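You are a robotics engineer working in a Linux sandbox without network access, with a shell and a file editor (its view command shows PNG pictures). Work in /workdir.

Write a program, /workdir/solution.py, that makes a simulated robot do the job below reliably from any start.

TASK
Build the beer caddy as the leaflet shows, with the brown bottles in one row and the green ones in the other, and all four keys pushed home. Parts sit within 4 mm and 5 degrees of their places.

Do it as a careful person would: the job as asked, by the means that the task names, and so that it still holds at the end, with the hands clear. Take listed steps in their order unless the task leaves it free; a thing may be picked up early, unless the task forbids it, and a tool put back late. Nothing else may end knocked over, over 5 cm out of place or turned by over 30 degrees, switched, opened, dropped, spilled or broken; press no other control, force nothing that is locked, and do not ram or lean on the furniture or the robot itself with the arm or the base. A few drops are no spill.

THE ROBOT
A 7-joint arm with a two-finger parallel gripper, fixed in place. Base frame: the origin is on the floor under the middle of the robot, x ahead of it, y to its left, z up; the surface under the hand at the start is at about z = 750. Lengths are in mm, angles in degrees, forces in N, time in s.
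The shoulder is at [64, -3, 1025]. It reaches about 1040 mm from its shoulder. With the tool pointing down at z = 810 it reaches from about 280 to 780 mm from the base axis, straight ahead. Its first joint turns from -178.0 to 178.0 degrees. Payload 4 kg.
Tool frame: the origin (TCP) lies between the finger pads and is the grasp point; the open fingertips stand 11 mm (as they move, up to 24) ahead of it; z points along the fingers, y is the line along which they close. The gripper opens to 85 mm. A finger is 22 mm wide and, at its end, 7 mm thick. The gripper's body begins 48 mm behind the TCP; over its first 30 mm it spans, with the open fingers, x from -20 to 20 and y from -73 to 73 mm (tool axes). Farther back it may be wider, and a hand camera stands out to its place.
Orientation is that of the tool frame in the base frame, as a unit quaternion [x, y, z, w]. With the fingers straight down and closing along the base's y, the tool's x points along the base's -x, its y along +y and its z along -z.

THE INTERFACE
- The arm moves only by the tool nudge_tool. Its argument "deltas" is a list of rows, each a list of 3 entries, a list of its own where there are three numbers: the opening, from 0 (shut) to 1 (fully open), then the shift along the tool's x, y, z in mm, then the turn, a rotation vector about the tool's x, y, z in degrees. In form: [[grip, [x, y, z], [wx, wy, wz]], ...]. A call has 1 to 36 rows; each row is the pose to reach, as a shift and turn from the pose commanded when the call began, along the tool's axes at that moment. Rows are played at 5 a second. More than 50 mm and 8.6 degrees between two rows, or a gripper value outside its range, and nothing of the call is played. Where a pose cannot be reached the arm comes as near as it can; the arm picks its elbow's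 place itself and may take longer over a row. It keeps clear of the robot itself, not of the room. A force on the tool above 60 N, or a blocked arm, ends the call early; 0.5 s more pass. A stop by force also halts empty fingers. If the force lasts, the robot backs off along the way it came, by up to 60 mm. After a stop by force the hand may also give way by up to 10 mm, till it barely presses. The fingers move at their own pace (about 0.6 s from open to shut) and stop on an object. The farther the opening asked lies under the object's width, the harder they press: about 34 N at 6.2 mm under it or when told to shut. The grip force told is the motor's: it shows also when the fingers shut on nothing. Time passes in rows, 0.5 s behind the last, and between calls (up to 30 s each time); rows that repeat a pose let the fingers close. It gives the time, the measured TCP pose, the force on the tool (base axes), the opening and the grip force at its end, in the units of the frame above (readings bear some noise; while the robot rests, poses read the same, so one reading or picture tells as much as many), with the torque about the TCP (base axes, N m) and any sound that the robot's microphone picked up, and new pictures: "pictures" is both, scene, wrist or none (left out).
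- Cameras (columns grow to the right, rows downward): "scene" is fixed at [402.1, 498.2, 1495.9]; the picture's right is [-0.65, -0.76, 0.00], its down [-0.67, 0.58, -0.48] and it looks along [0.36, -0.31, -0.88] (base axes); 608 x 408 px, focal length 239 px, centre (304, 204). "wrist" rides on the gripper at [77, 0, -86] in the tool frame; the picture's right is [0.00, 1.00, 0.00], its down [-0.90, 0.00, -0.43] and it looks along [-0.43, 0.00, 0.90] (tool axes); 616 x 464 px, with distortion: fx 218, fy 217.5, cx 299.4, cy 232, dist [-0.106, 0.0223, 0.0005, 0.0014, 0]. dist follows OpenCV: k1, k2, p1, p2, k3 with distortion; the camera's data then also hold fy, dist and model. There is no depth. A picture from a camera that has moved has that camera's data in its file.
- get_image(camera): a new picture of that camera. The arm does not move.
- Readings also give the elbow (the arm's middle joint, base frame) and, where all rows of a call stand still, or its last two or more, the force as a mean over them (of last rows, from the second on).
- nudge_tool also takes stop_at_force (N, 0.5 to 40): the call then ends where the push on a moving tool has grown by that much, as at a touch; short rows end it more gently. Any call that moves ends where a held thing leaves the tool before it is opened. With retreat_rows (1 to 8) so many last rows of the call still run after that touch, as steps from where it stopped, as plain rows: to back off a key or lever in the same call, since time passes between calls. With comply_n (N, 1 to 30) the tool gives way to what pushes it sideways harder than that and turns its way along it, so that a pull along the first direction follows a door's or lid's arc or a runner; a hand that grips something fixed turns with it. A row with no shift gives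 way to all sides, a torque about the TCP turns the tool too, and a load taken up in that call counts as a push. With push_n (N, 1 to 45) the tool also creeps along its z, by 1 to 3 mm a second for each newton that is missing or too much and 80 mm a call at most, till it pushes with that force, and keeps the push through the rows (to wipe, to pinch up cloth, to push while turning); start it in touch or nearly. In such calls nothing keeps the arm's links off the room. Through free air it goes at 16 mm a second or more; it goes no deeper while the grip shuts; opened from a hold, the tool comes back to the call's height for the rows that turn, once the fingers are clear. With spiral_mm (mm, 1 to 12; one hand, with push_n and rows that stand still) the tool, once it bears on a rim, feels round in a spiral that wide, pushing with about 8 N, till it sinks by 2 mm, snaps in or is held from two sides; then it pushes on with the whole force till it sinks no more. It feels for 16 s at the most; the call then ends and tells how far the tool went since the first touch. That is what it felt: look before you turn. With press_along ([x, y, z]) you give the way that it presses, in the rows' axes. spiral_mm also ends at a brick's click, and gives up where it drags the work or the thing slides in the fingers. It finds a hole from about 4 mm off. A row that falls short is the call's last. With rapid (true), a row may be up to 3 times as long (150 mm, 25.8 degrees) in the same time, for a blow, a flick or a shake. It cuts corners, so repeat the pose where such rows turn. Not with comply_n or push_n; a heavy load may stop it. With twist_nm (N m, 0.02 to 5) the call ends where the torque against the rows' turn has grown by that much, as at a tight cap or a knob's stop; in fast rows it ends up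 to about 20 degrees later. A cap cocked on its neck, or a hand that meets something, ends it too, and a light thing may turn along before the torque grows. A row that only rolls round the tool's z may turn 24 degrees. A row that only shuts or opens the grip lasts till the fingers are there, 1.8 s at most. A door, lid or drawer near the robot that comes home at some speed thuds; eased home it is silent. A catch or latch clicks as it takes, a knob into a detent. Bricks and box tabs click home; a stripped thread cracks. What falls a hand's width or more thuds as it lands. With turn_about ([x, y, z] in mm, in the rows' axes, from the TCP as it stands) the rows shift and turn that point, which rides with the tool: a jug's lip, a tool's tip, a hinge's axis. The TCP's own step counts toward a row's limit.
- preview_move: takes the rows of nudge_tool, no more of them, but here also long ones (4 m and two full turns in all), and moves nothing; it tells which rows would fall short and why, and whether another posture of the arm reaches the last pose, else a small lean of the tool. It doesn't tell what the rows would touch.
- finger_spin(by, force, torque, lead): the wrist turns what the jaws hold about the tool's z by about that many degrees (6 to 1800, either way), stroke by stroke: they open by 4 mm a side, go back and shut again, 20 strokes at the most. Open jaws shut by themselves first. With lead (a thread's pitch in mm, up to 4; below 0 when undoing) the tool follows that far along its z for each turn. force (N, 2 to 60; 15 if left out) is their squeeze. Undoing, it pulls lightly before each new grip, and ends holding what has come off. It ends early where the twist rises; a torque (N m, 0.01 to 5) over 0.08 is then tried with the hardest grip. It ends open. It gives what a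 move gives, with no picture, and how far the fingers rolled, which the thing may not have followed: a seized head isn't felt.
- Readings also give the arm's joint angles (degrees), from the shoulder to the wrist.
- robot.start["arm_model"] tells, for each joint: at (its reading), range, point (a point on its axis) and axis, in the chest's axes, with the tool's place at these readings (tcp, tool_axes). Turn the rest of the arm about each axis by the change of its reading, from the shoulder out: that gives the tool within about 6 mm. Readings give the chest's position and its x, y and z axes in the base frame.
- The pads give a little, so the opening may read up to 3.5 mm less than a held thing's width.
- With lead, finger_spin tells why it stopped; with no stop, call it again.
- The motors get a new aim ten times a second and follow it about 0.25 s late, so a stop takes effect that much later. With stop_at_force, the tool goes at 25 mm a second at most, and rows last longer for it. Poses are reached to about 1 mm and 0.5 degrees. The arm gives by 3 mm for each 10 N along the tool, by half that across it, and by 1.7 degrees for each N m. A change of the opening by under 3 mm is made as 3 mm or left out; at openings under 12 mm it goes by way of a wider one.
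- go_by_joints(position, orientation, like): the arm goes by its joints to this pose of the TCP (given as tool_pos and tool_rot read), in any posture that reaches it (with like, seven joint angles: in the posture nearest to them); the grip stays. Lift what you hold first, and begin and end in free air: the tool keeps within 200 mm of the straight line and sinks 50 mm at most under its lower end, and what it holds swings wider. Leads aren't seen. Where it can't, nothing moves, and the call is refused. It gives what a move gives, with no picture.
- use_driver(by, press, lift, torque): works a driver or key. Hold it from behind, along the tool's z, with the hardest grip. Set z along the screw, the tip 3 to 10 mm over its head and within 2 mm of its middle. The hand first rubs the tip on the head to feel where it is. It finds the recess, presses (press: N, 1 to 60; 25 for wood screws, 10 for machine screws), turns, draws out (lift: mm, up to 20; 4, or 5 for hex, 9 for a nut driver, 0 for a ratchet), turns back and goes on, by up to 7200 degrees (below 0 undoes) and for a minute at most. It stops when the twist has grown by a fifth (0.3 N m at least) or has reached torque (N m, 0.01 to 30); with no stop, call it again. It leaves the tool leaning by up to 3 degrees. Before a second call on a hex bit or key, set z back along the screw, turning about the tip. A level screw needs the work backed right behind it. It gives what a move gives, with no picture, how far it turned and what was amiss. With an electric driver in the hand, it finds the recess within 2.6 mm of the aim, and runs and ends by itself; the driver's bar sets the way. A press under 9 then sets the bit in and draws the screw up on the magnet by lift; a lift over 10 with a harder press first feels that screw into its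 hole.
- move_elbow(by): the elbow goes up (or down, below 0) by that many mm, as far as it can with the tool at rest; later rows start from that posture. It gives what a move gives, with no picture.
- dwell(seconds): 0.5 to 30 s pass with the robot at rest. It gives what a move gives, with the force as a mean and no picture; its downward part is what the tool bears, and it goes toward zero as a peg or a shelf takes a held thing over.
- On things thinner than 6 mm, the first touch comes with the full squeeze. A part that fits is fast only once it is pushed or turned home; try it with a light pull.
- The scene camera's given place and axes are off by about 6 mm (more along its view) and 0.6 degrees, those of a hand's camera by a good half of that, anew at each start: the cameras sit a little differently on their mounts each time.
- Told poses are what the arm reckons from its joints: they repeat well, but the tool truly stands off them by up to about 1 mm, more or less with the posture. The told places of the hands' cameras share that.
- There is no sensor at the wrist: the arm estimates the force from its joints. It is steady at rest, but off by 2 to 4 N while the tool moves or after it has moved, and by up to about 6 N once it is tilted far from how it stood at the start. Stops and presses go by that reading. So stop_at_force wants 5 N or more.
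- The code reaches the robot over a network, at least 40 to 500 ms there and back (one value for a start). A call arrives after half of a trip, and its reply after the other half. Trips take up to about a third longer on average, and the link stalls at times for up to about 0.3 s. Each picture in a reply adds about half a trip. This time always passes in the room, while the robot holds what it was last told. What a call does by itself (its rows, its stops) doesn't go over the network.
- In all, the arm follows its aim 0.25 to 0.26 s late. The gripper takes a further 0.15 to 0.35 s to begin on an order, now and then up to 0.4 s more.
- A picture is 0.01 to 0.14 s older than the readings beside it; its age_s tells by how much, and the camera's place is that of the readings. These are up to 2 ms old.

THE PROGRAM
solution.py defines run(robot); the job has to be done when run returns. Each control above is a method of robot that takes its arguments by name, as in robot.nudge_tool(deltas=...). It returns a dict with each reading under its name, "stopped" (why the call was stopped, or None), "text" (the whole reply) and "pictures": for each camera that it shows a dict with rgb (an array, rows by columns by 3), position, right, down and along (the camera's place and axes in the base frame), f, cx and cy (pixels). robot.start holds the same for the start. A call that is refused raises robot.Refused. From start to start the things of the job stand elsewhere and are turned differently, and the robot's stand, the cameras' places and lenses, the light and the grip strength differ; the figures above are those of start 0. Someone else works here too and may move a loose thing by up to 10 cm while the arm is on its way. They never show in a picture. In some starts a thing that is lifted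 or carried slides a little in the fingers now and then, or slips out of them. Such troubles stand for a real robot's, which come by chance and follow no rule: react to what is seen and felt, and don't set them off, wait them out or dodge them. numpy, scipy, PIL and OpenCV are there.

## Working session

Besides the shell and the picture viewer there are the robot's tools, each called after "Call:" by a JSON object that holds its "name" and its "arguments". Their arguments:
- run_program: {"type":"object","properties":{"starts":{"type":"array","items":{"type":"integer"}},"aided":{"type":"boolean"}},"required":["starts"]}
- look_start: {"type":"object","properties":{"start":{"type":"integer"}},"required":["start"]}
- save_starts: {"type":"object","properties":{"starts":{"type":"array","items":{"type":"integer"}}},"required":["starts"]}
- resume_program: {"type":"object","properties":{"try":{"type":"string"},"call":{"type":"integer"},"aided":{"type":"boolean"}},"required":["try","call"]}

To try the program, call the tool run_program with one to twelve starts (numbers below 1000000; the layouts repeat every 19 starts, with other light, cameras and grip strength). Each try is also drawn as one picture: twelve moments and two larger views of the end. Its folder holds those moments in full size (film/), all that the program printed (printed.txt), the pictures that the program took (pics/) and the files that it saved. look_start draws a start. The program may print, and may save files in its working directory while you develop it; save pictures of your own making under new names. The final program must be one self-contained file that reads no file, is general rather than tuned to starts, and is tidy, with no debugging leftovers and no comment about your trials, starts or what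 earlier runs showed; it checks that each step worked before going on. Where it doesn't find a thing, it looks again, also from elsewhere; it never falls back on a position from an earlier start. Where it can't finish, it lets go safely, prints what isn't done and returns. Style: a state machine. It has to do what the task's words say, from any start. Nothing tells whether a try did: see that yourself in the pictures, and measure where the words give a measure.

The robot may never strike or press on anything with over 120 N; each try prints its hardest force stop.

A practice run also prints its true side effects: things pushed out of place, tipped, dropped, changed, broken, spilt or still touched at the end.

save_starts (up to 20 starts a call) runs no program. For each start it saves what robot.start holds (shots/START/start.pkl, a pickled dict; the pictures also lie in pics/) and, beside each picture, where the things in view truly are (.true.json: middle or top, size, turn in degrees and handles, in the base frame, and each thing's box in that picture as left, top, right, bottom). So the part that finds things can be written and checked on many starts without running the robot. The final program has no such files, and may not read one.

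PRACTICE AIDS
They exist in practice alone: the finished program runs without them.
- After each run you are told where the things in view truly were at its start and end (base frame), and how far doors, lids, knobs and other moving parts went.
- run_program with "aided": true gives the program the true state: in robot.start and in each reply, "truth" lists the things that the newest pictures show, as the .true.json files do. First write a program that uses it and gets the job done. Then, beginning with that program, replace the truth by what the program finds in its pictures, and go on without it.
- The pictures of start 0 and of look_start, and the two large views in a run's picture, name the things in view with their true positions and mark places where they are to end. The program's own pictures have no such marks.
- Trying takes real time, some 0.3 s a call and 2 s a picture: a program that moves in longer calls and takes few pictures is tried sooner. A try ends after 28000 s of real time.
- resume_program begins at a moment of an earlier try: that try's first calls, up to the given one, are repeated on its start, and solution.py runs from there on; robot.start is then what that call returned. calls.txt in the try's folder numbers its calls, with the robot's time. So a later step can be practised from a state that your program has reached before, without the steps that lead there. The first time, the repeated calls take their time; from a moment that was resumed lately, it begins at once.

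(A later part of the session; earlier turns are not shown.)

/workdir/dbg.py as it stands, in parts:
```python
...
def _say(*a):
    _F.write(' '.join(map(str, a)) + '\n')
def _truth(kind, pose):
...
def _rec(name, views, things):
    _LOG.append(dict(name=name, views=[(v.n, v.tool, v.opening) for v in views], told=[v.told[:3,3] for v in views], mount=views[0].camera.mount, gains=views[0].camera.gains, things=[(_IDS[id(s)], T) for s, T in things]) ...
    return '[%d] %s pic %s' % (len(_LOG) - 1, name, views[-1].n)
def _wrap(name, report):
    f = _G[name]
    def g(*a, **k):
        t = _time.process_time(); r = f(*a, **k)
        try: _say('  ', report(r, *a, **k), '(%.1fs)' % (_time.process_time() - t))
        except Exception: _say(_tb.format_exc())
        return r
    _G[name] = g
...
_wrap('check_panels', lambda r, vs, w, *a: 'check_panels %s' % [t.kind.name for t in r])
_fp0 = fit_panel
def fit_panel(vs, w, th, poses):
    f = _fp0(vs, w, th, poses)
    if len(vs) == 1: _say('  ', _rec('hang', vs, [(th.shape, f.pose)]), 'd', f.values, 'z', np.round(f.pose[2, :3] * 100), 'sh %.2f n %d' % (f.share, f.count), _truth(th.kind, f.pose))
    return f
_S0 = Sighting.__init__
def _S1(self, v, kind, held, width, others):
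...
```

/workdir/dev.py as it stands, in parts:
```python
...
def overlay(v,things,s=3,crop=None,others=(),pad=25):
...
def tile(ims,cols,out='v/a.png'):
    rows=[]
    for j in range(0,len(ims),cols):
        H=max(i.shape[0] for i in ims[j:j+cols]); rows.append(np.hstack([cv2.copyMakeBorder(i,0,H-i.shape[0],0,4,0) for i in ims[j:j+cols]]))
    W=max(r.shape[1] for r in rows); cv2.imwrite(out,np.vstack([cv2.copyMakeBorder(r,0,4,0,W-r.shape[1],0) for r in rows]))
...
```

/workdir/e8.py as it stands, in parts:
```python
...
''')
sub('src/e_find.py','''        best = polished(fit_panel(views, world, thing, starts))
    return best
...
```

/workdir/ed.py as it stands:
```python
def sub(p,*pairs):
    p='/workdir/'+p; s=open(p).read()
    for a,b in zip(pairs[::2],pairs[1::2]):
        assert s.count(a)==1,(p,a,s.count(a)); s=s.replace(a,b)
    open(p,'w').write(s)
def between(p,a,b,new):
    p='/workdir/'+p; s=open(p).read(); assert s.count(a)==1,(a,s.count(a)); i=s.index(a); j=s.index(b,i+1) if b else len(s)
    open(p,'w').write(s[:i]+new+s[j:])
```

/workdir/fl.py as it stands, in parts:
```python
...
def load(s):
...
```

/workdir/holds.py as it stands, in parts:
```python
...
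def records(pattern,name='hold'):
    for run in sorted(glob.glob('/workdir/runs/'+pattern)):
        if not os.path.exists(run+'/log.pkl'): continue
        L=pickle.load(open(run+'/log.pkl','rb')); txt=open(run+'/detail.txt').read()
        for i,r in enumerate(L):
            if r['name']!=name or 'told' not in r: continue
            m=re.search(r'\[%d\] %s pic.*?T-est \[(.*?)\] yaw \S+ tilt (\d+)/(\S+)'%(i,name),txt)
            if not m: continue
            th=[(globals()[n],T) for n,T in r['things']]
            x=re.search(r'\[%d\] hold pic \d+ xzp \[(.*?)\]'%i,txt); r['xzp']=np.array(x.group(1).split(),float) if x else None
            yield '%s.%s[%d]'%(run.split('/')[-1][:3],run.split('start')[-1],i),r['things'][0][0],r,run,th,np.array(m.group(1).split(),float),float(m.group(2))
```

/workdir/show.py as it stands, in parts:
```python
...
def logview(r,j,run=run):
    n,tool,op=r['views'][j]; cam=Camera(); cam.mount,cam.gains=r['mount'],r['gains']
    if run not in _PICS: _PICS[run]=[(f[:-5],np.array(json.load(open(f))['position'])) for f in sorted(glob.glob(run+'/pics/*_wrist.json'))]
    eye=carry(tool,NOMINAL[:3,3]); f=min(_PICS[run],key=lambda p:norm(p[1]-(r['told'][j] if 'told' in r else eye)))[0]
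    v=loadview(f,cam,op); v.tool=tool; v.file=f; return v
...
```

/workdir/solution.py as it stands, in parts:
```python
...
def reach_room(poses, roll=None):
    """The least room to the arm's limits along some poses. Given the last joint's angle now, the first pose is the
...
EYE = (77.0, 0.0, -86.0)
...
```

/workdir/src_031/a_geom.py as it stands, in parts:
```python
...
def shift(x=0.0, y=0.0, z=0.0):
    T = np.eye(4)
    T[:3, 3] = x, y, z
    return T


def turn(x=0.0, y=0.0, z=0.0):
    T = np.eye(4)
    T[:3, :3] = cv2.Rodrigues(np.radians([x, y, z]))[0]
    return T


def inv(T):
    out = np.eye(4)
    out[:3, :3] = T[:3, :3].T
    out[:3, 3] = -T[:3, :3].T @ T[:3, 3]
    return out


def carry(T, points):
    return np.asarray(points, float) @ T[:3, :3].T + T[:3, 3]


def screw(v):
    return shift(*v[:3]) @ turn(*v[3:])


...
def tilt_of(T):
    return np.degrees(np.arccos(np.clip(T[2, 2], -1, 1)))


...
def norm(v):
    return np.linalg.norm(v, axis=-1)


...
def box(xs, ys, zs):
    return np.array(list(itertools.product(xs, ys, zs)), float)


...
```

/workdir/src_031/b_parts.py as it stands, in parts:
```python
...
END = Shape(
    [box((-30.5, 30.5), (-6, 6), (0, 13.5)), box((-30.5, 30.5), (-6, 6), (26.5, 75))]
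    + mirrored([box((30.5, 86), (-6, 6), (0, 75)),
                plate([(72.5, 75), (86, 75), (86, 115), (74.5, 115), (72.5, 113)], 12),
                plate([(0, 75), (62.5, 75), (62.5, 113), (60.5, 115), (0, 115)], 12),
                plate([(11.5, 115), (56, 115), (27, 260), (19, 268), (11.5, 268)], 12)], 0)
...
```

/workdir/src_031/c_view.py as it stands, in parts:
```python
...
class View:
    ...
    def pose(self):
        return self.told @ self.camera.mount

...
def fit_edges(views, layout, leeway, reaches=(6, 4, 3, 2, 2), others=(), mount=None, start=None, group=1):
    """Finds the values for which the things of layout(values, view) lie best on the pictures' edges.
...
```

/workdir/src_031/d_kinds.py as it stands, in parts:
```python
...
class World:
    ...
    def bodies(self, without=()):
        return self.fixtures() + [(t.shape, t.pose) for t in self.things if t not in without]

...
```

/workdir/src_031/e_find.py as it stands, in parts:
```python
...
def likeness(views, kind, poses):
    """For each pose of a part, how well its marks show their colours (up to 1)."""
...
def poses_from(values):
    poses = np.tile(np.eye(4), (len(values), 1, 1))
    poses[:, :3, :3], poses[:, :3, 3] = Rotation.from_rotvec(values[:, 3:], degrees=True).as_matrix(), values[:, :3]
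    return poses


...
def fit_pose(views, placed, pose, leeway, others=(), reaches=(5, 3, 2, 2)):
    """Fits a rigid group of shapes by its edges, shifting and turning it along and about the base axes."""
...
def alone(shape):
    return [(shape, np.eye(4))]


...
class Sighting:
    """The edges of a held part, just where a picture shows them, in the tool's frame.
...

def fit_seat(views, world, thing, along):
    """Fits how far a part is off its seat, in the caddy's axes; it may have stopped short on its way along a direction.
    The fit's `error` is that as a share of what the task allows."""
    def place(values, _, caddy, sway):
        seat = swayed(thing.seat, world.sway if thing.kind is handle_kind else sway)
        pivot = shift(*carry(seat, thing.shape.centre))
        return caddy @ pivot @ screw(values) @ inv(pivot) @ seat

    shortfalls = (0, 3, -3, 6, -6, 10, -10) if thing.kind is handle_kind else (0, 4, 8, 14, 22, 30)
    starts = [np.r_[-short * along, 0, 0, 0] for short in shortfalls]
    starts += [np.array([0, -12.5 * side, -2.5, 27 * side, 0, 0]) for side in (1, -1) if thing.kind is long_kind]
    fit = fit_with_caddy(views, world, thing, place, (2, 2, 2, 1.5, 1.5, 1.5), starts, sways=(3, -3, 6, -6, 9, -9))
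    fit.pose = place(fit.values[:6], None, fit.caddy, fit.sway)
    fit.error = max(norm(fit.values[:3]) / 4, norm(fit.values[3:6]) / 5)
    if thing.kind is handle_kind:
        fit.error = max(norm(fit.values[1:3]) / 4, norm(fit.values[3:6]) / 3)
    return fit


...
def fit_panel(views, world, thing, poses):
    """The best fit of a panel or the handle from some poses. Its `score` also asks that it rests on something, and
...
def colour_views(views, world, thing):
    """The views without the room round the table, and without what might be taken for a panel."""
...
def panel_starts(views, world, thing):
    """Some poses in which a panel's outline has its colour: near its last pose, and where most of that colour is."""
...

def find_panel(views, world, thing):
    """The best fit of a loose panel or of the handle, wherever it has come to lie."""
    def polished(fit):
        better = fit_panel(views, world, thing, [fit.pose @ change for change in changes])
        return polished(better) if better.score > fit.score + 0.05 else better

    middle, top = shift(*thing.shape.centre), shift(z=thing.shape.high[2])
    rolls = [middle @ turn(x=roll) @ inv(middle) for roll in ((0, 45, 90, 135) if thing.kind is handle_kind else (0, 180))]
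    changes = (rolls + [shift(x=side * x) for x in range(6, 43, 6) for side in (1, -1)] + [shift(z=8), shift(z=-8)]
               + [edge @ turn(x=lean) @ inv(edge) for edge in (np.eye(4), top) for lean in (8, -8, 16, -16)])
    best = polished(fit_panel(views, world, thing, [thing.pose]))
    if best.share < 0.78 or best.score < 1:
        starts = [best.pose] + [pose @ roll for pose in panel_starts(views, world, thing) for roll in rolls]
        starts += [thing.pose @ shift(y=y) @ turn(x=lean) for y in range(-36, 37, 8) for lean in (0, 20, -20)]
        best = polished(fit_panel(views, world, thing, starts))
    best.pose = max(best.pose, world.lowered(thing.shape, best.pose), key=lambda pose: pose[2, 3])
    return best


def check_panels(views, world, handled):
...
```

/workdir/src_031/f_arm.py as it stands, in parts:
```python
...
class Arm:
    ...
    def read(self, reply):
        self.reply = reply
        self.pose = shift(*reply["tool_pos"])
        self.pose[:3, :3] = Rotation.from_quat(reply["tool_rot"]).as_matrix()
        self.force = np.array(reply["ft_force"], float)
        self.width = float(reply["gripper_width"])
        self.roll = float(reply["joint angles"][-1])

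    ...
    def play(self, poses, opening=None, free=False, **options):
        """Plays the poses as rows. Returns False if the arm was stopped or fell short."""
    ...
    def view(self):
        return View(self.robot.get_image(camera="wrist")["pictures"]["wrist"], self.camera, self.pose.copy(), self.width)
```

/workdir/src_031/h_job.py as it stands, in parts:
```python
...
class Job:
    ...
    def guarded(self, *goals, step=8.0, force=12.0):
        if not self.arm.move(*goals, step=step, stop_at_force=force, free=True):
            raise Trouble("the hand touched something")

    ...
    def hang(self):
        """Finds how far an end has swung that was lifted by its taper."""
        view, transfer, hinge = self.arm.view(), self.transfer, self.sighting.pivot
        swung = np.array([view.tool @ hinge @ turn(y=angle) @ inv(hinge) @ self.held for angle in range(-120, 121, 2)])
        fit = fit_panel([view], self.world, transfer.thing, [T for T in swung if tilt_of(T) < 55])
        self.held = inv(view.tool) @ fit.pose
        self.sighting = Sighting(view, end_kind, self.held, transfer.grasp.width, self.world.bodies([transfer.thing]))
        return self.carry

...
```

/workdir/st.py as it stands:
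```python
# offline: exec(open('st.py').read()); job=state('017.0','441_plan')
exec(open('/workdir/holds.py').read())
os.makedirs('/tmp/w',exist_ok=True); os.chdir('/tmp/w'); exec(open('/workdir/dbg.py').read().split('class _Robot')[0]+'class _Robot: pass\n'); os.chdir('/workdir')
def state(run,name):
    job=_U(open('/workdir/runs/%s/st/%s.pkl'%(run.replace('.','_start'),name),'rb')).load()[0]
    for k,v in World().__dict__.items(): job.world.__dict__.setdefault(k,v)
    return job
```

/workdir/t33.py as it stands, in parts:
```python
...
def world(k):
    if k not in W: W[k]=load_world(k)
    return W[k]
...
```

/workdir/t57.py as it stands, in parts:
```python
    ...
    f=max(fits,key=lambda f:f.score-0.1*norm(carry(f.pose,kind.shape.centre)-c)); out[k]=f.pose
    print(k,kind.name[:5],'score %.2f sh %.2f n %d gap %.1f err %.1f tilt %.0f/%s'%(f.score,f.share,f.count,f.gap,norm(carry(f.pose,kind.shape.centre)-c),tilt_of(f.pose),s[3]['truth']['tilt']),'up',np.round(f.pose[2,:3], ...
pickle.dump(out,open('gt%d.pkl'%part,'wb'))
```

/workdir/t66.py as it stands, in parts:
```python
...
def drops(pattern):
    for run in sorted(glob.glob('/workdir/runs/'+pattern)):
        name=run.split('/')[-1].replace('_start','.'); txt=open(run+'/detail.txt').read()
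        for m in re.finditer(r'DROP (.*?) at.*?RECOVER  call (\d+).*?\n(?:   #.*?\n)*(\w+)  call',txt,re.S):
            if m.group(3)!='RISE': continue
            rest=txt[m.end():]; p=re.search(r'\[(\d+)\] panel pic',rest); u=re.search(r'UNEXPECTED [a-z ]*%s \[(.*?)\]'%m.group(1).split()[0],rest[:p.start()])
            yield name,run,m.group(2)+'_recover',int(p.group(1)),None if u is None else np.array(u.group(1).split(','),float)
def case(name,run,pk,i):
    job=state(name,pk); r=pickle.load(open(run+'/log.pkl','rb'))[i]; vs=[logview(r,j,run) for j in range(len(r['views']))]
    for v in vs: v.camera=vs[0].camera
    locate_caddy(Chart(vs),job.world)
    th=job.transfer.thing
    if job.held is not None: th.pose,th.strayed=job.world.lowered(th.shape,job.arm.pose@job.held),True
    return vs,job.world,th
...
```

```bash
cd /workdir; export OMP_NUM_THREADS=1 OPENBLAS_NUM_THREADS=1; cat > t68.py <<'E'
exec(open('t66.py').read())
k=int(sys.argv[1]); name,run,pk,i,c=list(drops('030_*'))[k]
vs,w,th=case(name,run,pk,i); print('last',th.middle)
st=panel_starts(vs,w,th); ims=[]
others=w.bodies([th]); rng=np.random.default_rng(int(sys.argv[2])); mid=shift(*th.shape.centre)
best=fit_panel(vs,w,th,st); reaches=(14,10,7,5,3,2)
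for r in range(8):
  t0=time.time()
  fs=[fit_pose(vs,alone(th.shape),best.pose@mid@screw(rng.normal(0,(10,10,10,6,6,6)))@inv(mid),[12]*6,others,reaches) for n in range(10)]
  best=fit_panel(vs,w,th,[best.pose]+[f.pose for f in fs])
  print(r,'%.2f %.2f'%(best.share,best.score),int(norm(carry(best.pose,th.shape.centre)-c)),'%.0f'%tilt_of(best.pose),'%.0f'%(time.time()-t0),flush=True)
E
python3 t68.py 4 0 > o1.txt & python3 t68.py 4 1; wait; cat o1.txt
```

```text
last [ 412.8 -338.5  892.1]
0 0.25 -0.50 101 89 8
1 0.24 -0.51 101 89 7
2 0.28 -0.38 105 93 7
3 0.30 -0.31 105 93 7
4 0.29 -0.33 107 93 6
5 0.33 -0.22 99 96 6
6 0.34 -0.20 101 91 7
7 0.34 -0.18 100 90 6
last [ 412.8 -338.5  892.1]
0 0.28 -0.46 116 97 7
1 0.30 -0.42 117 98 7
2 0.29 -0.43 118 98 7
3 0.30 -0.42 118 98 7
4 0.30 -0.41 118 98 7
5 0.30 -0.40 118 98 7
6 0.30 -0.42 118 98 7
7 0.30 -0.41 118 98 6
8 030.67 341_recover end truth [330. -91. 884.] err 1 sh 0.84 score 2.52 [] 97s
```

```bash
cd /workdir; export OMP_NUM_THREADS=1 OPENBLAS_NUM_THREADS=1; cat > t68.py <<'E'
exec(open('t66.py').read())
k=int(sys.argv[1]); name,run,pk,i,c=list(drops('030_*'))[k]
vs,w,th=case(name,run,pk,i); print('last',th.middle)
st=panel_starts(vs,w,th); ims=[]; cv=colour_views(vs,w,th)
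others=w.bodies([th]); rng=np.random.default_rng(int(sys.argv[2])); mid=shift(*th.shape.centre)
print([round(float(likeness(cv,th.kind,T)[0]),3) for T in st])
reaches=(14,10,7,5,3,2); best=fit_pose(vs,alone(th.shape),st[0],[12]*6,others,reaches)
for r in range(6):
  t0=time.time()
  fs=[best]+[fit_pose(vs,alone(th.shape),best.pose@mid@screw(rng.normal(0,(10,10,10,6,6,6)))@inv(mid),[12]*6,others,reaches) for n in range(10)]
  best=max(fs,key=lambda f:f.share)
  print(r,'%.2f %.3f'%(best.share,likeness(cv,th.kind,best.pose)[0]),int(norm(carry(best.pose,th.shape.centre)-c)),'%.0f'%tilt_of(best.pose),'%.0f'%(time.time()-t0),flush=True)
E
python3 t68.py 4 0 > o2.txt & python3 t68.py 4 1; wait; cat o2.txt
```

```text
last [ 412.8 -338.5  892.1]
[0.129, 0.126, 0.125, 0.119, 0.114]
0 0.36 0.102 15 48 4
1 0.80 0.094 1 43 3
2 0.80 0.094 1 43 3
3 0.80 0.094 1 43 3
4 0.80 0.094 1 43 3
5 0.80 0.094 1 43 3
last [ 412.8 -338.5  892.1]
[0.129, 0.126, 0.125, 0.119, 0.114]
0 0.35 0.090 19 52 4
1 0.80 0.094 1 43 4
2 0.80 0.094 1 43 4
3 0.80 0.094 1 43 4
4 0.80 0.094 1 43 4
5 0.80 0.094 1 43 4
```

```bash
cd /workdir; python3 - <<'E'
exec(open('ed.py').read())
sub('src/e_find.py','''def find_panel(views, world, thing):
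''','''def groped(views, world, thing, pose):
    """Climbs from a rough pose of a panel to one that the pictures bear out better, by wide fits from all round it."""
    chance, middle, others = np.random.default_rng(0), shift(*thing.shape.centre), world.bodies([thing])
    for _ in range(3):
        around = pose @ middle @ poses_from(chance.normal(0, (10, 10, 10, 6, 6, 6), (10, 6))) @ inv(middle)
        fits = [fit_pose(views, alone(thing.shape), T, [12] * 6, others, (14, 10, 7, 5, 3, 2)) for T in [pose, *around]]
        pose = max(fits, key=lambda fit: fit.share).pose
    return pose


def find_panel(views, world, thing):
''','''        starts = [best.pose] + [pose @ roll for pose in panel_starts(views, world, thing) for roll in rolls]
''','''        rough = panel_starts(views, world, thing)
        starts = [best.pose] + [pose @ roll for pose in rough for roll in rolls]
''','''        best = polished(fit_panel(views, world, thing, starts))
''','''        best = polished(fit_panel(views, world, thing, starts))
        for pose in rough[:3]:
            if thing.strayed and best.share < 0.6:
                best = polished(fit_panel(views, world, thing, [best.pose, groped(views, world, thing, pose)]))
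''')
E
./mk.sh; for s in 62 63 64 65 66 67; do ./d.sh 030.$s | grep -A3 -E "hang@" | cut -c1-200; done
```

```text
2618 solution.py
hang@220  UNEXPECTED caddy end [477.0, -566.0, 1010.0] yaw -96.0 tilt 5 off 111
 UNEXPECTED caddy side [497.0, -375.0, 798.0] yaw -5.0 tilt 0 off 45
 [60] hang pic 221 d [-0. 0.1 0. -0.6 0.4 -1.3] z [-2. 31. 95.] sh 0.71 n 197 T-est [0.1 -12.6 -0.7] yaw 1.7 tilt 5/18.3
carry@221  UNEXPECTED caddy end [638.0, -58.0, 1207.0] yaw -48.0 tilt 11 off 10
hang@206  UNEXPECTED caddy end [496.0, -486.0, 1012.0] yaw -89.0 tilt 11 off 111
 [54] hang pic 207 d [-0.1 4.1 7.3 2.8 0.5 0.9] z [-1. 19. 98.] sh 0.84 n 193 T-est [-2.2 1.2 -12.1] yaw -0.5 tilt 11/10.8
carry@207  UNEXPECTED caddy end [445.0, -452.0, 1040.0] yaw -89.0 tilt 8 off 12
 [56] slide pic 209 SLID [-0.1 0.2 1.3] y 0.3 sh 0.71 n 300 T-est [-1.7 1.5 -11.8] yaw -0.7 tilt 8/8.5
hang@181  UNEXPECTED caddy end [408.0, -518.0, 925.0] yaw -103.0 tilt 0 off 12
 [49] hang pic 182 d [0.1 1.5 0.7 -0.8 0.2 0.] z [0. -1. 100.] sh 0.47 n 197 T-est [0.2 -0.8 -13.2] yaw -0.3 tilt 0/0.6
carry@182  UNEXPECTED caddy end [367.0, -180.0, 1170.0] yaw -91.0 tilt 1 off 14
 [51] slide pic 186 SLID [11.2 7.7 0.8] y -0.1 sh 0.85 n 226 T-est [0.4 -1.1 -0.5] yaw -0.5 tilt 1/1.0
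--
hang@311  UNEXPECTED caddy end [566.0, -277.0, 1031.0] yaw 31.0 tilt 15 off 158
 UNEXPECTED short divider [537.0, -324.0, 788.0] yaw -103.0 tilt 0 off 103
 [88] hang pic 312 d [-1.6 2.4 0.6 2.2 0.3 0.7] z [-23. -8. 97.] sh 0.43 n 209 T-est [0.7 4. -6.6] yaw 1.3 tilt 15/14.1
carry@312  UNEXPECTED caddy end [504.0, -236.0, 1146.0] yaw 31.0 tilt 12 off 8
```

```bash
cd /workdir; export OMP_NUM_THREADS=1 OPENBLAS_NUM_THREADS=1; cat holds.py | head -30; python3 - <<'E'
exec(open('ed.py').read())
sub('src/e_find.py','''def fit_seat(views, world, thing, along):
''','''def fit_swing(view, world, thing, held, hinge):
    """The pose in the hand of an end that hangs from a hinge between the pads, and may have slid down a little."""
    def fit_from(start):
        def placed(values):
            return hinge @ screw(values) @ inv(hinge) @ start

        fit = fit_edges([view], lambda values, _: [(END, view.tool @ placed(values))], (3, 0.7, 3, 1, 3, 1), (4, 3, 2, 2), others)
        fit.held = placed(fit.values)
        fit.merit -= (tilt_of(view.tool @ fit.held) / 8) ** 2
        return fit

    others, swung = world.bodies([thing]), [hinge @ turn(y=angle) @ inv(hinge) @ held for angle in range(-120, 121, 3)]
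    starts = [T @ shift(z=-slide) for T in swung if tilt_of(view.tool @ T) < 45 for slide in (0, 6, 12, 18)]
    return max(map(fit_from, starts), key=lambda fit: fit.merit)


def fit_seat(views, world, thing, along):
''')
E
./mk.sh; cat > t69.py <<'E'
exec(open('st.py').read())
ims=[]
for name,i,c in (('030.65',60,(477,-566,1010)),('030.66',54,(496,-486,1012)),('030.67',49,(408,-518,925)),('030.67',88,(566,-277,1031))):
    run='/workdir/runs/'+name.replace('.','_start'); L=pickle.load(open(run+'/log.pkl','rb')); s=L[i-1]; assert s['name']=='sight'
    v0=logview(s,0,run); v=logview(L[i],0,run); held=inv(v0.tool)@s['things'][0][1]
    others=[(globals()[n],T) for n,T in s['things'][1:]]
    class W: bodies=staticmethod(lambda x:others)
    sg=Sighting(v0,end_kind,held,v0.opening,others); t0=time.time()
    f=fit_swing(v,W,None,sg.play@held,sg.pivot); P=v.tool@f.held
    print(name,i,v0.opening,v.opening,'T-est',(c-carry(P,END.centre))@P[:3,:3],'tilt %.0f'%tilt_of(P),f.values,'%.2f'%f.share,f.merit,'%.0fs'%(time.time()-t0))
    ims.append(overlay(v,[(END,P)],s=1))
tile(ims,2)
E
python3 t69.py
```

```text
import sys; _a=sys.argv; sys.argv=['x','017.1']; exec(open('show.py').read().split("if __name__")[0]); sys.argv=_a
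import re,time
KINDS={k.shape:k for k in (floor_kind,end_kind,side_kind,long_kind,short_kind,handle_kind,key_kind,brown_kind)}
def records(pattern,name='hold'):
    for run in sorted(glob.glob('/workdir/runs/'+pattern)):
        if not os.path.exists(run+'/log.pkl'): continue
        L=pickle.load(open(run+'/log.pkl','rb')); txt=open(run+'/detail.txt').read()
        for i,r in enumerate(L):
            if r['name']!=name or 'told' not in r: continue
            m=re.search(r'\[%d\] %s pic.*?T-est \[(.*?)\] yaw \S+ tilt (\d+)/(\S+)'%(i,name),txt)
            if not m: continue
            th=[(globals()[n],T) for n,T in r['things']]
            x=re.search(r'\[%d\] hold pic \d+ xzp \[(.*?)\]'%i,txt); r['xzp']=np.array(x.group(1).split(),float) if x else None
            yield '%s.%s[%d]'%(run.split('/')[-1][:3],run.split('start')[-1],i),r['things'][0][0],r,run,th,np.array(m.group(1).split(),float),float(m.group(2))
2634 solution.py
030.65 60 77 74 T-est [-0.1  2.6 -0.4] tilt 7 [ 0.3  0.1  0.3  0.5 -0.7 -0.3] 0.61 129.70029279839486 3s
030.66 54 76 74 T-est [-3.6  0.6 -0.7] tilt 11 [ 2.7 -0.2 -2.8  0.8 -0.7 -0.2] 0.76 191.433893823013 2s
030.67 49 71 68 T-est [ 0.2 -0.7  0.1] tilt 1 [ 1.9 -0.2 -1.6 -0.  -0.7  0. ] 0.89 392.7944821897384 4s
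030.67 88 68 66 T-est [ 1.8  5.4 -2.6] tilt 15 [ 0.3 -0.5 -0.5 -1.1 -0.7 -0.2] 0.38 -23.07992085648792 2s
```

View /workdir/v/a.png

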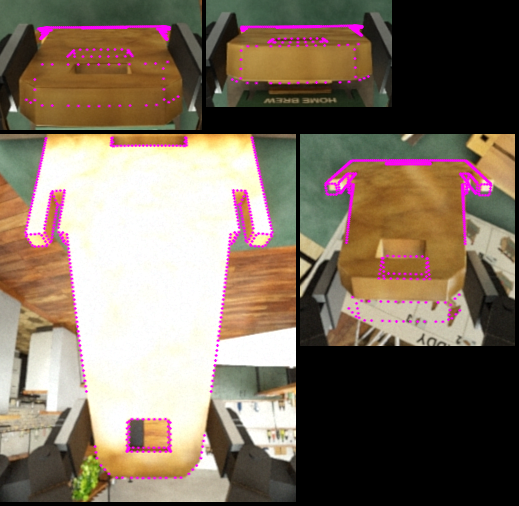

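```bash
cd /workdir; export OMP_NUM_THREADS=1 OPENBLAS_NUM_THREADS=1; python3 - <<'E'
exec(open('ed.py').read())
sub('src/e_find.py','''    starts = [T @ shift(z=-slide) for T in swung if tilt_of(view.tool @ T) < 45 for slide in (0, 6, 12, 18)]
''','''    starts = [T @ shift(*slide) for T in swung if tilt_of(view.tool @ T) < 45 for slide in box([0], (-5, 0, 5), range(-20, 1, 5))]
''')
between('src/h_job.py','''        view, transfer, hinge = self.arm.view(), self.transfer, self.sighting.pivot''','''        self.sighting = Sighting(view, end_kind, self.held, transfer.grasp.width''','''        view, transfer = self.arm.view(), self.transfer
        self.held = fit_swing(view, self.world, transfer.thing, self.held, self.sighting.pivot).held
''')
E
./mk.sh; grep -n -A8 "def hang" src/h_job.py; python3 t69.py; cat ed.py
```

```text
2632 solution.py
285:    def hang(self):
286-        """Finds how far an end has swung that was lifted by its taper."""
287-        view, transfer = self.arm.view(), self.transfer
288-        self.held = fit_swing(view, self.world, transfer.thing, self.held, self.sighting.pivot).held
289-        self.sighting = Sighting(view, end_kind, self.held, transfer.grasp.width, self.world.bodies([transfer.thing]))
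290-        return self.carry
291-
292-    def carry(self):
293-        """Looks after each stage of the way whether the part has slid, and if so plans the rest anew."""
030.65 60 77 74 T-est [-0.1 -0.8  0.9] tilt 5 [ 0.7  0.  -1.4  0.5  0.8 -0.3] 0.67 167.1750949285469 12s
030.66 54 76 74 T-est [ -2.6 -14.1   5.7] tilt 17 [ 0.4  0.  -0.3  0.2 -0.9 -0.2] 0.91 282.7715524610526 7s
030.67 49 71 68 T-est [ 0.2 -0.7  0.1] tilt 1 [ 3.5 -0.2 -0.4 -0.  -3.7 -0. ] 0.90 397.194671832253 14s
030.67 88 68 66 T-est [1.3 2.3 2.5] tilt 15 [ 2.1 -0.7 -3.5 -1.4  0.3 -0.6] 0.52 115.11674092054308 9s
def sub(p,*pairs):
    p='/workdir/'+p; s=open(p).read()
    for a,b in zip(pairs[::2],pairs[1::2]):
        assert s.count(a)==1,(p,a,s.count(a)); s=s.replace(a,b)
    open(p,'w').write(s)
def between(p,a,b,new):
    p='/workdir/'+p; s=open(p).read(); assert s.count(a)==1,(a,s.count(a)); i=s.index(a); j=s.index(b,i+1) if b else len(s)
    open(p,'w').write(s[:i]+new+s[j:])
```

```bash
cd /workdir; python3 - <<'E'
exec(open('ed.py').read())
between('src/h_job.py','''        """Finds how far an end has swung that was lifted by its taper."""''','''        self.sighting = Sighting(view, end_kind, self.held, transfer.grasp.width''','''        """Finds how far an end has swung that was lifted by its taper. The hand turns till the camera sees its face."""
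        arm, transfer, hinge = self.arm, self.transfer, self.sighting.pivot
        turned = [arm.aim @ hinge @ turn(y=angle) @ inv(hinge) for angle in range(-48, 49, 4)]
        self.guarded(min([arm.aim] + [T for T in turned if reach_room([arm.aim, T], arm.roll) > 5],
                         key=lambda T: abs(carry(T, EYE)[2] - T[2, 3] - 70)))
        view = arm.view()
        self.held = fit_swing(view, self.world, transfer.thing, self.held, hinge).held
''')
sub('src/e_find.py','range(-120, 121, 3)','range(-180, 180, 3)')
sub('dbg.py','''_fp0 = fit_panel
def fit_panel(vs, w, th, poses):
    f = _fp0(vs, w, th, poses)
    if len(vs) == 1: _say('  ', _rec('hang', vs, [(th.shape, f.pose)]), 'd', f.values, 'z', np.round(f.pose[2, :3] * 100), 'sh %.2f n %d' % (f.share, f.count), _truth(th.kind, f.pose))
    return f
''','''_wrap('fit_swing', lambda f, v, w, th, *a: '%s d %s sh %.2f n %d %s' % (_rec('hang', [v], [(END, v.tool @ f.held)]), f.values, f.share, f.count, _truth(th.kind, v.tool @ f.held)))
''')
E
./mk.sh dbg.py drop.py && echo "STOP = 9; DROPS = {4: ('lift','carry','carry','no'), 5: ('lift','carry','carry','no','no'), 6: ('lift','carry','carry','no'), 7: ('lift','carry','carry','no'), 8: ('lift','carry','carry','no','no')}; PATIENCE = 5" >> solution.py
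```

```text
2797 solution.py
```

Call:
{"name": "run_program", "arguments": {"starts": [68,69,70,71,72,73,74,75], "aided": true}}

```text
start 68: the program ran to its end; ended at 1677 s after 612 calls; force stops 0; side effects: none; picture: runs/031_start68/film.png
truly, at the start (base frame, mm): caddy floor middle [490.0, -80.0, 763.0], turned 5.0 degrees; caddy end middle [501.0, -520.0, 892.0], turned -87.0 degrees; caddy side middle [496.0, -432.0, 798.0], turned 3.0 degrees; short divider middle [409.0, -304.0, 788.0], turned -87.0 degrees; caddy end middle [499.0, -476.0, 892.0], turned -87.0 degrees; caddy side middle [494.0, -388.0, 798.0], turned 3.0 degrees; short divider middle [569.0, -295.0, 788.0], turned -87.0 degrees; long divider middle [492.0, -344.0, 790.0], turned 3.0 degrees; caddy handle middle [480.0, 171.0, 778.0], turned 0.0 degrees; wedge key middle [280.0, 254.0, 757.0], turned -20.0 degrees; wedge key middle [440.0, 117.0, 782.0], turned -90.0 degrees; wedge key middle [313.0, 158.0, 772.0], turned 91.0 degrees; wedge key middle [668.0, 184.0, 772.0], turned -152.0 degrees; amber ale bottle middle [560.0, 99.0, 853.0], turned 47.0 degrees; amber ale bottle middle [464.0, 239.0, 853.0], turned 127.0 degrees; amber ale bottle middle [585.0, 240.0, 853.0], turned -90.0 degrees
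truly, at the end (base frame, mm): caddy floor middle [447.0, -93.0, 763.0], turned -89.0 degrees; caddy end middle [444.0, 10.0, 884.0], turned -89.0 degrees; caddy side middle [379.0, -94.0, 825.0], turned 91.0 degrees; short divider middle [446.0, -61.0, 806.0], turned -89.0 degrees; caddy end middle [449.0, -195.0, 884.0], turned -89.0 degrees; caddy side middle [514.0, -92.0, 825.0], turned 91.0 degrees; short divider middle [447.0, -127.0, 806.0], turned -89.0 degrees; long divider middle [447.0, -94.0, 803.0], turned 91.0 degrees; caddy handle middle [480.0, 171.0, 778.0], turned 0.0 degrees; wedge key middle [280.0, 254.0, 757.0], turned -20.0 degrees; wedge key middle [440.0, 117.0, 782.0], turned -90.0 degrees; wedge key middle [449.0, -209.0, 776.0], turned 91.0 degrees; amber ale bottle middle [560.0, 99.0, 853.0], turned 47.0 degrees; amber ale bottle middle [585.0, 240.0, 853.0], turned -90.0 degrees; pale ale bottle middle [344.0, 340.0, 853.0], turned 163.0 degrees; pale ale bottle middle [518.0, 330.0, 853.0], turned 17.0 degrees
Trouble: dropped
Trouble: dropped
Trouble: dropped
Trouble: the long divider is not where it was
Trouble: dropped
Not done: brown bottle, brown bottle, brown bottle, green bottle, green bottle, green bottle, handle into one end, handle into the other end, handle key, handle key
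END job 9 calls 612 t 1677 real 3197

start 69: the program ran to its end; ended at 903 s after 324 calls; force stops 0; side effects: none; picture: runs/031_start69/film.png
truly, at the start (base frame, mm): caddy floor middle [575.0, -36.0, 763.0], turned 1.0 degrees; caddy end middle [515.0, -487.0, 892.0], turned -90.0 degrees; caddy side middle [515.0, -399.0, 798.0], turned 0.0 degrees; short divider middle [435.0, -267.0, 788.0], turned -90.0 degrees; caddy end middle [515.0, -443.0, 892.0], turned -90.0 degrees; caddy side middle [515.0, -355.0, 798.0], turned 0.0 degrees; short divider middle [595.0, -267.0, 788.0], turned -90.0 degrees; long divider middle [515.0, -311.0, 790.0], turned 0.0 degrees; caddy handle middle [512.0, 226.0, 778.0], turned -5.0 degrees; wedge key middle [505.0, 173.0, 780.0], turned -122.0 degrees; wedge key middle [417.0, 114.0, 757.0], turned 44.0 degrees; wedge key middle [604.0, 179.0, 780.0], turned -62.0 degrees; wedge key middle [747.0, 141.0, 772.0], turned 140.0 degrees; amber ale bottle middle [397.0, 299.0, 853.0], turned 28.0 degrees; amber ale bottle middle [517.0, 295.0, 853.0], turned -95.0 degrees; amber ale bottle middle [634.0, 281.0, 853.0], turned -35.0 degrees
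truly, at the end (base frame, mm): caddy floor middle [497.0, -50.0, 763.0], turned 80.0 degrees; caddy end middle [478.0, -150.0, 884.0], turned -100.0 degrees; caddy side middle [515.0, -402.0, 798.0], turned 0.0 degrees; short divider middle [435.0, -267.0, 788.0], turned -90.0 degrees; caddy end middle [516.0, 51.0, 884.0], turned -100.0 degrees; caddy side middle [518.0, -375.0, 806.0], turned 0.0 degrees; short divider middle [595.0, -267.0, 788.0], turned -90.0 degrees; long divider middle [515.0, -311.0, 790.0], turned 0.0 degrees; caddy handle middle [512.0, 226.0, 778.0], turned -5.0 degrees; wedge key middle [518.0, 64.0, 776.0], turned -100.0 degrees; wedge key middle [417.0, 114.0, 757.0], turned 44.0 degrees; wedge key middle [604.0, 179.0, 780.0], turned -62.0 degrees; wedge key middle [476.0, -164.0, 776.0], turned 80.0 degrees; amber ale bottle middle [397.0, 299.0, 853.0], turned 28.0 degrees; amber ale bottle middle [517.0, 295.0, 853.0], turned -95.0 degrees; amber ale bottle middle [634.0, 281.0, 853.0], turned -35.0 degrees
Trouble: dropped
Trouble: no way to take a side
Trouble: no way to take a side
Trouble: no way to take a side
Trouble: no way to take a side
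Not done: side, side, long divider, short divider, short divider, brown bottle, brown bottle, brown bottle, green bottle, green bottle, green bottle, handle into one end, handle into the other end, handle key, handle key
END job 4 calls 324 t 903 real 2102

start 70: the program ran to its end; ended at 1711 s after 659 calls; force stops 0; side effects: none; picture: runs/031_start70/film.png
truly, at the start (base frame, mm): caddy floor middle [552.0, 49.0, 763.0], turned 16.0 degrees; caddy end middle [544.0, -333.0, 892.0], turned -85.0 degrees; caddy side middle [537.0, -245.0, 798.0], turned 5.0 degrees; short divider middle [446.0, -120.0, 788.0], turned -85.0 degrees; caddy end middle [540.0, -289.0, 892.0], turned -85.0 degrees; caddy side middle [533.0, -202.0, 798.0], turned 5.0 degrees; short divider middle [605.0, -107.0, 788.0], turned -85.0 degrees; long divider middle [529.0, -158.0, 790.0], turned 5.0 degrees; caddy handle middle [526.0, 360.0, 778.0], turned -5.0 degrees; wedge key middle [498.0, 294.0, 782.0], turned -128.0 degrees; wedge key middle [360.0, 441.0, 772.0], turned -80.0 degrees; wedge key middle [352.0, 316.0, 763.0], turned -9.0 degrees; wedge key middle [747.0, 288.0, 772.0], turned -14.0 degrees; amber ale bottle middle [418.0, 453.0, 853.0], turned -15.0 degrees; amber ale bottle middle [532.0, 428.0, 853.0], turned -95.0 degrees; amber ale bottle middle [622.0, 430.0, 853.0], turned 127.0 degrees
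truly, at the end (base frame, mm): caddy floor middle [446.0, 99.0, 763.0], turned 90.0 degrees; caddy end middle [446.0, -3.0, 884.0], turned -90.0 degrees; caddy side middle [378.0, 100.0, 825.0], turned -90.0 degrees; short divider middle [446.0, 67.0, 806.0], turned -90.0 degrees; caddy end middle [446.0, 201.0, 884.0], turned -90.0 degrees; caddy side middle [514.0, 98.0, 825.0], turned 90.0 degrees; short divider middle [446.0, 133.0, 806.0], turned -90.0 degrees; long divider middle [446.0, 100.0, 804.0], turned -90.0 degrees; caddy handle middle [526.0, 360.0, 778.0], turned -5.0 degrees; wedge key middle [445.0, -17.0, 776.0], turned -90.0 degrees; wedge key middle [352.0, 316.0, 763.0], turned -9.0 degrees; amber ale bottle middle [418.0, 453.0, 853.0], turned -15.0 degrees; amber ale bottle middle [532.0, 428.0, 853.0], turned -95.0 degrees; amber ale bottle middle [622.0, 430.0, 853.0], turned 127.0 degrees; pale ale bottle middle [435.0, 524.0, 853.0], turned -95.0 degrees; pale ale bottle middle [533.0, 509.0, 853.0], turned -36.0 degrees
Trouble: dropped
Trouble: the part does not go in
Trouble: the part does not go in
Trouble: dropped
Trouble: dropped
Trouble: dropped
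Not done: brown bottle, brown bottle, brown bottle, green bottle, green bottle, green bottle, handle into one end, handle into the other end, handle key, handle key
END job 9 calls 659 t 1711 real 3240

start 71: the program ran to its end; ended at 906 s after 308 calls; force stops 0; side effects: caddy side1 on the floor; picture: runs/031_start71/film.png
truly, at the start (base frame, mm): caddy floor middle [548.0, 17.0, 763.0], turned 92.0 degrees; caddy end middle [566.0, -422.0, 892.0], turned -85.0 degrees; caddy side middle [559.0, -334.0, 798.0], turned 5.0 degrees; short divider middle [469.0, -209.0, 788.0], turned -85.0 degrees; caddy end middle [562.0, -378.0, 892.0], turned -85.0 degrees; caddy side middle [555.0, -290.0, 798.0], turned 5.0 degrees; short divider middle [628.0, -196.0, 788.0], turned -85.0 degrees; long divider middle [552.0, -247.0, 790.0], turned 5.0 degrees; caddy handle middle [530.0, 271.0, 778.0], turned 0.0 degrees; wedge key middle [400.0, 175.0, 762.0], turned 6.0 degrees; wedge key middle [451.0, 200.0, 780.0], turned -137.0 degrees; wedge key middle [532.0, 208.0, 780.0], turned -170.0 degrees; wedge key middle [717.0, 221.0, 757.0], turned -22.0 degrees; amber ale bottle middle [385.0, 355.0, 853.0], turned 81.0 degrees; amber ale bottle middle [530.0, 340.0, 853.0], turned -90.0 degrees; amber ale bottle middle [635.0, 340.0, 853.0], turned -90.0 degrees
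truly, at the end (base frame, mm): caddy floor middle [522.0, 6.0, 763.0], turned 90.0 degrees; caddy end middle [521.0, -96.0, 884.0], turned -90.0 degrees; caddy side middle [559.0, -334.0, 798.0], turned 5.0 degrees; short divider middle [468.0, -209.0, 788.0], turned -86.0 degrees; caddy end middle [522.0, 108.0, 884.0], turned -90.0 degrees; short divider middle [628.0, -196.0, 788.0], turned -85.0 degrees; long divider middle [552.0, -247.0, 790.0], turned 5.0 degrees; caddy handle middle [530.0, 271.0, 778.0], turned 0.0 degrees; wedge key middle [400.0, 175.0, 762.0], turned 6.0 degrees; wedge key middle [521.0, -110.0, 776.0], turned 90.0 degrees; wedge key middle [717.0, 221.0, 757.0], turned -22.0 degrees; amber ale bottle middle [385.0, 355.0, 853.0], turned 81.0 degrees; amber ale bottle middle [530.0, 340.0, 853.0], turned -90.0 degrees; amber ale bottle middle [635.0, 340.0, 853.0], turned -90.0 degrees; pale ale bottle middle [425.0, 427.0, 853.0], turned -90.0 degrees; pale ale bottle middle [530.0, 427.0, 853.0], turned -90.0 degrees
Trouble: dropped
Trouble: the side is not where it was
Trouble: the side is not where it was
Trouble: the side is not where it was
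Trouble: the side is not where it was
Not done: side, side, long divider, short divider, short divider, brown bottle, brown bottle, brown bottle, green bottle, green bottle, green bottle, handle into one end, handle into the other end, handle key, handle key
END job 4 calls 308 t 906 real 3403

start 72: the program ran to its end; ended at 1636 s after 545 calls; force stops 0; side effects: none; picture: runs/031_start72/film.png
truly, at the start (base frame, mm): caddy floor middle [473.0, 92.0, 763.0], turned 165.0 degrees; caddy end middle [480.0, -380.0, 892.0], turned -90.0 degrees; caddy side middle [480.0, -292.0, 798.0], turned 0.0 degrees; short divider middle [400.0, -160.0, 788.0], turned -90.0 degrees; caddy end middle [480.0, -336.0, 892.0], turned -90.0 degrees; caddy side middle [480.0, -248.0, 798.0], turned 0.0 degrees; short divider middle [560.0, -160.0, 788.0], turned -90.0 degrees; long divider middle [480.0, -204.0, 790.0], turned 0.0 degrees; caddy handle middle [465.0, 330.0, 778.0], turned -3.0 degrees; wedge key middle [315.0, 204.0, 757.0], turned -59.0 degrees; wedge key middle [429.0, 243.0, 772.0], turned 80.0 degrees; wedge key middle [387.0, 257.0, 780.0], turned -26.0 degrees; wedge key middle [644.0, 219.0, 772.0], turned 54.0 degrees; amber ale bottle middle [375.0, 394.0, 853.0], turned -108.0 degrees; amber ale bottle middle [469.0, 399.0, 853.0], turned -93.0 degrees; amber ale bottle middle [545.0, 390.0, 853.0], turned -157.0 degrees
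truly, at the end (base frame, mm): caddy floor middle [449.0, 55.0, 763.0], turned -89.0 degrees; caddy end middle [448.0, 158.0, 884.0], turned -89.0 degrees; caddy side middle [517.0, 56.0, 825.0], turned 91.0 degrees; caddy end middle [450.0, -47.0, 884.0], turned -89.0 degrees; caddy side middle [382.0, 55.0, 825.0], turned 91.0 degrees; short divider middle [449.0, 22.0, 806.0], turned -89.0 degrees; long divider middle [449.0, 56.0, 804.0], turned -89.0 degrees; caddy handle middle [465.0, 330.0, 778.0], turned -3.0 degrees; wedge key middle [315.0, 204.0, 757.0], turned -59.0 degrees; wedge key middle [429.0, 243.0, 772.0], turned 80.0 degrees; wedge key middle [448.0, 171.0, 776.0], turned -91.0 degrees; amber ale bottle middle [375.0, 394.0, 853.0], turned -108.0 degrees; amber ale bottle middle [469.0, 399.0, 853.0], turned -93.0 degrees; amber ale bottle middle [545.0, 390.0, 853.0], turned -157.0 degrees; pale ale bottle middle [391.0, 496.0, 853.0], turned -66.0 degrees; pale ale bottle middle [500.0, 483.0, 853.0], turned -155.0 degrees
Trouble: dropped
Trouble: dropped
Trouble: dropped
Trouble: the short divider is not where it was
Trouble: the short divider is not where it was
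Trouble: the short divider is not where it was
Trouble: the short divider is not where it was
Not done: short divider, brown bottle, brown bottle, brown bottle, green bottle, green bottle, green bottle, handle into one end, handle into the other end, handle key, handle key
END job 8 calls 545 t 1636 real 3645

start 73: the program ran to its end; ended at 2753 s after 938 calls; force stops 0; side effects: none; picture: runs/031_start73/film.png
truly, at the start (base frame, mm): caddy floor middle [606.0, -30.0, 763.0], turned 24.0 degrees; caddy end middle [611.0, -452.0, 892.0], turned -85.0 degrees; caddy side middle [604.0, -365.0, 798.0], turned 5.0 degrees; short divider middle [513.0, -240.0, 788.0], turned -85.0 degrees; caddy end middle [607.0, -409.0, 892.0], turned -85.0 degrees; caddy side middle [600.0, -321.0, 798.0], turned 5.0 degrees; short divider middle [672.0, -226.0, 788.0], turned -85.0 degrees; long divider middle [596.0, -277.0, 790.0], turned 5.0 degrees; caddy handle middle [580.0, 230.0, 778.0], turned -3.0 degrees; wedge key middle [392.0, 172.0, 757.0], turned 17.0 degrees; wedge key middle [535.0, 156.0, 782.0], turned 117.0 degrees; wedge key middle [584.0, 192.0, 780.0], turned 172.0 degrees; wedge key middle [722.0, 126.0, 772.0], turned 90.0 degrees; amber ale bottle middle [478.0, 304.0, 853.0], turned -93.0 degrees; amber ale bottle middle [618.0, 285.0, 853.0], turned -1.0 degrees; amber ale bottle middle [688.0, 293.0, 853.0], turned -93.0 degrees
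truly, at the end (base frame, mm): caddy floor middle [500.0, -30.0, 763.0], turned -90.0 degrees; caddy end middle [500.0, 73.0, 884.0], turned -90.0 degrees; caddy side middle [432.0, -30.0, 825.0], turned -90.0 degrees; short divider middle [500.0, -63.0, 806.0], turned 90.0 degrees; caddy end middle [500.0, -132.0, 884.0], turned -90.0 degrees; caddy side middle [568.0, -29.0, 825.0], turned 90.0 degrees; short divider middle [500.0, 3.0, 806.0], turned -90.0 degrees; long divider middle [500.0, -31.0, 803.0], turned 90.0 degrees; caddy handle middle [580.0, 230.0, 778.0], turned -3.0 degrees; wedge key middle [392.0, 172.0, 757.0], turned 17.0 degrees; wedge key middle [584.0, 192.0, 780.0], turned 172.0 degrees; wedge key middle [501.0, 86.0, 776.0], turned -91.0 degrees; amber ale bottle middle [478.0, 304.0, 853.0], turned -93.0 degrees; amber ale bottle middle [618.0, 285.0, 853.0], turned -1.0 degrees; amber ale bottle middle [688.0, 293.0, 853.0], turned -93.0 degrees; pale ale bottle middle [443.0, 376.0, 853.0], turned -96.0 degrees
Trouble: dropped
Trouble: the arm was stopped on its way
Trouble: the part does not go in
Trouble: the part does not go in
Trouble: dropped
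Trouble: dropped
Trouble: the arm was stopped on its way
Trouble: the short divider is not where it was
Trouble: dropped
Not done: brown bottle, brown bottle, brown bottle, green bottle, green bottle, green bottle, handle into one end, handle into the other end, handle key, handle key
END job 9 calls 938 t 2753 real 4299

start 74: the program ran to its end; ended at 1502 s after 552 calls; force stops 0; side effects: none; picture: runs/031_start74/film.png
truly, at the start (base frame, mm): caddy floor middle [465.0, -90.0, 763.0], turned -1.0 degrees; caddy end middle [561.0, -534.0, 892.0], turned -85.0 degrees; caddy side middle [553.0, -447.0, 798.0], turned 5.0 degrees; short divider middle [461.0, -323.0, 788.0], turned -85.0 degrees; caddy end middle [557.0, -491.0, 892.0], turned -85.0 degrees; caddy side middle [549.0, -403.0, 798.0], turned 5.0 degrees; short divider middle [620.0, -308.0, 788.0], turned -85.0 degrees; long divider middle [545.0, -359.0, 790.0], turned 5.0 degrees; caddy handle middle [535.0, 181.0, 778.0], turned 1.0 degrees; wedge key middle [417.0, 124.0, 782.0], turned -89.0 degrees; wedge key middle [376.0, 252.0, 780.0], turned 26.0 degrees; wedge key middle [514.0, 102.0, 780.0], turned -35.0 degrees; wedge key middle [660.0, 71.0, 772.0], turned -169.0 degrees; amber ale bottle middle [429.0, 247.0, 853.0], turned -89.0 degrees; amber ale bottle middle [534.0, 250.0, 853.0], turned -89.0 degrees; amber ale bottle middle [639.0, 252.0, 853.0], turned -89.0 degrees
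truly, at the end (base frame, mm): caddy floor middle [450.0, -86.0, 763.0], turned -90.0 degrees; caddy end middle [450.0, 16.0, 884.0], turned -90.0 degrees; caddy side middle [383.0, -86.0, 825.0], turned 90.0 degrees; short divider middle [451.0, -119.0, 806.0], turned -90.0 degrees; caddy end middle [451.0, -189.0, 884.0], turned -90.0 degrees; caddy side middle [519.0, -86.0, 825.0], turned 90.0 degrees; short divider middle [451.0, -53.0, 806.0], turned -90.0 degrees; long divider middle [451.0, -86.0, 804.0], turned 90.0 degrees; caddy handle middle [535.0, 181.0, 778.0], turned 1.0 degrees; wedge key middle [417.0, 124.0, 782.0], turned -89.0 degrees; wedge key middle [376.0, 252.0, 780.0], turned 26.0 degrees; wedge key middle [451.0, -202.0, 776.0], turned -90.0 degrees; amber ale bottle middle [429.0, 247.0, 853.0], turned -89.0 degrees; amber ale bottle middle [534.0, 250.0, 853.0], turned -89.0 degrees; amber ale bottle middle [639.0, 252.0, 853.0], turned -89.0 degrees; pale ale bottle middle [427.0, 334.0, 853.0], turned -89.0 degrees
Trouble: dropped
Trouble: dropped
Trouble: the part does not go in
Trouble: dropped
Not done: brown bottle, brown bottle, brown bottle, green bottle, green bottle, green bottle, handle into one end, handle into the other end, handle key, handle key
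END job 9 calls 552 t 1501 real 2709

start 75: the program ran to its end; ended at 1525 s after 570 calls; force stops 0; side effects: none; picture: runs/031_start75/film.png
truly, at the start (base frame, mm): caddy floor middle [635.0, 54.0, 763.0], turned 81.0 degrees; caddy end middle [561.0, -381.0, 892.0], turned -92.0 degrees; caddy side middle [564.0, -293.0, 798.0], turned -2.0 degrees; short divider middle [488.0, -159.0, 788.0], turned -92.0 degrees; caddy end middle [562.0, -337.0, 892.0], turned -92.0 degrees; caddy side middle [565.0, -249.0, 798.0], turned -2.0 degrees; short divider middle [648.0, -164.0, 788.0], turned -92.0 degrees; long divider middle [567.0, -205.0, 790.0], turned -2.0 degrees; caddy handle middle [589.0, 316.0, 778.0], turned -4.0 degrees; wedge key middle [592.0, 198.0, 757.0], turned -91.0 degrees; wedge key middle [516.0, 195.0, 761.0], turned -7.0 degrees; wedge key middle [407.0, 308.0, 772.0], turned -171.0 degrees; wedge key middle [791.0, 362.0, 772.0], turned 24.0 degrees; amber ale bottle middle [508.0, 377.0, 853.0], turned 171.0 degrees; amber ale bottle middle [624.0, 381.0, 853.0], turned -94.0 degrees; amber ale bottle middle [698.0, 378.0, 853.0], turned -94.0 degrees
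truly, at the end (base frame, mm): caddy floor middle [496.0, 47.0, 763.0], turned 90.0 degrees; caddy end middle [496.0, -56.0, 884.0], turned -90.0 degrees; caddy side middle [564.0, 47.0, 825.0], turned 90.0 degrees; short divider middle [497.0, 14.0, 806.0], turned -90.0 degrees; caddy end middle [496.0, 149.0, 884.0], turned -90.0 degrees; caddy side middle [428.0, 46.0, 825.0], turned -90.0 degrees; short divider middle [496.0, 80.0, 806.0], turned -90.0 degrees; long divider middle [496.0, 47.0, 803.0], turned 90.0 degrees; caddy handle middle [589.0, 316.0, 778.0], turned -4.0 degrees; wedge key middle [429.0, -449.0, 757.0], turned -2.0 degrees; wedge key middle [495.0, 163.0, 776.0], turned 90.0 degrees; wedge key middle [791.0, 362.0, 772.0], turned 24.0 degrees; amber ale bottle middle [508.0, 377.0, 853.0], turned 171.0 degrees; amber ale bottle middle [624.0, 381.0, 853.0], turned -94.0 degrees; amber ale bottle middle [698.0, 378.0, 853.0], turned -94.0 degrees; pale ale bottle middle [456.0, 476.0, 853.0], turned 66.0 degrees
Trouble: the key is not where it was
Trouble: dropped
Trouble: dropped
Trouble: dropped
Not done: brown bottle, brown bottle, brown bottle, green bottle, green bottle, green bottle, handle into one end, handle into the other end, handle key, handle key
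END job 9 calls 570 t 1524 real 2827
```

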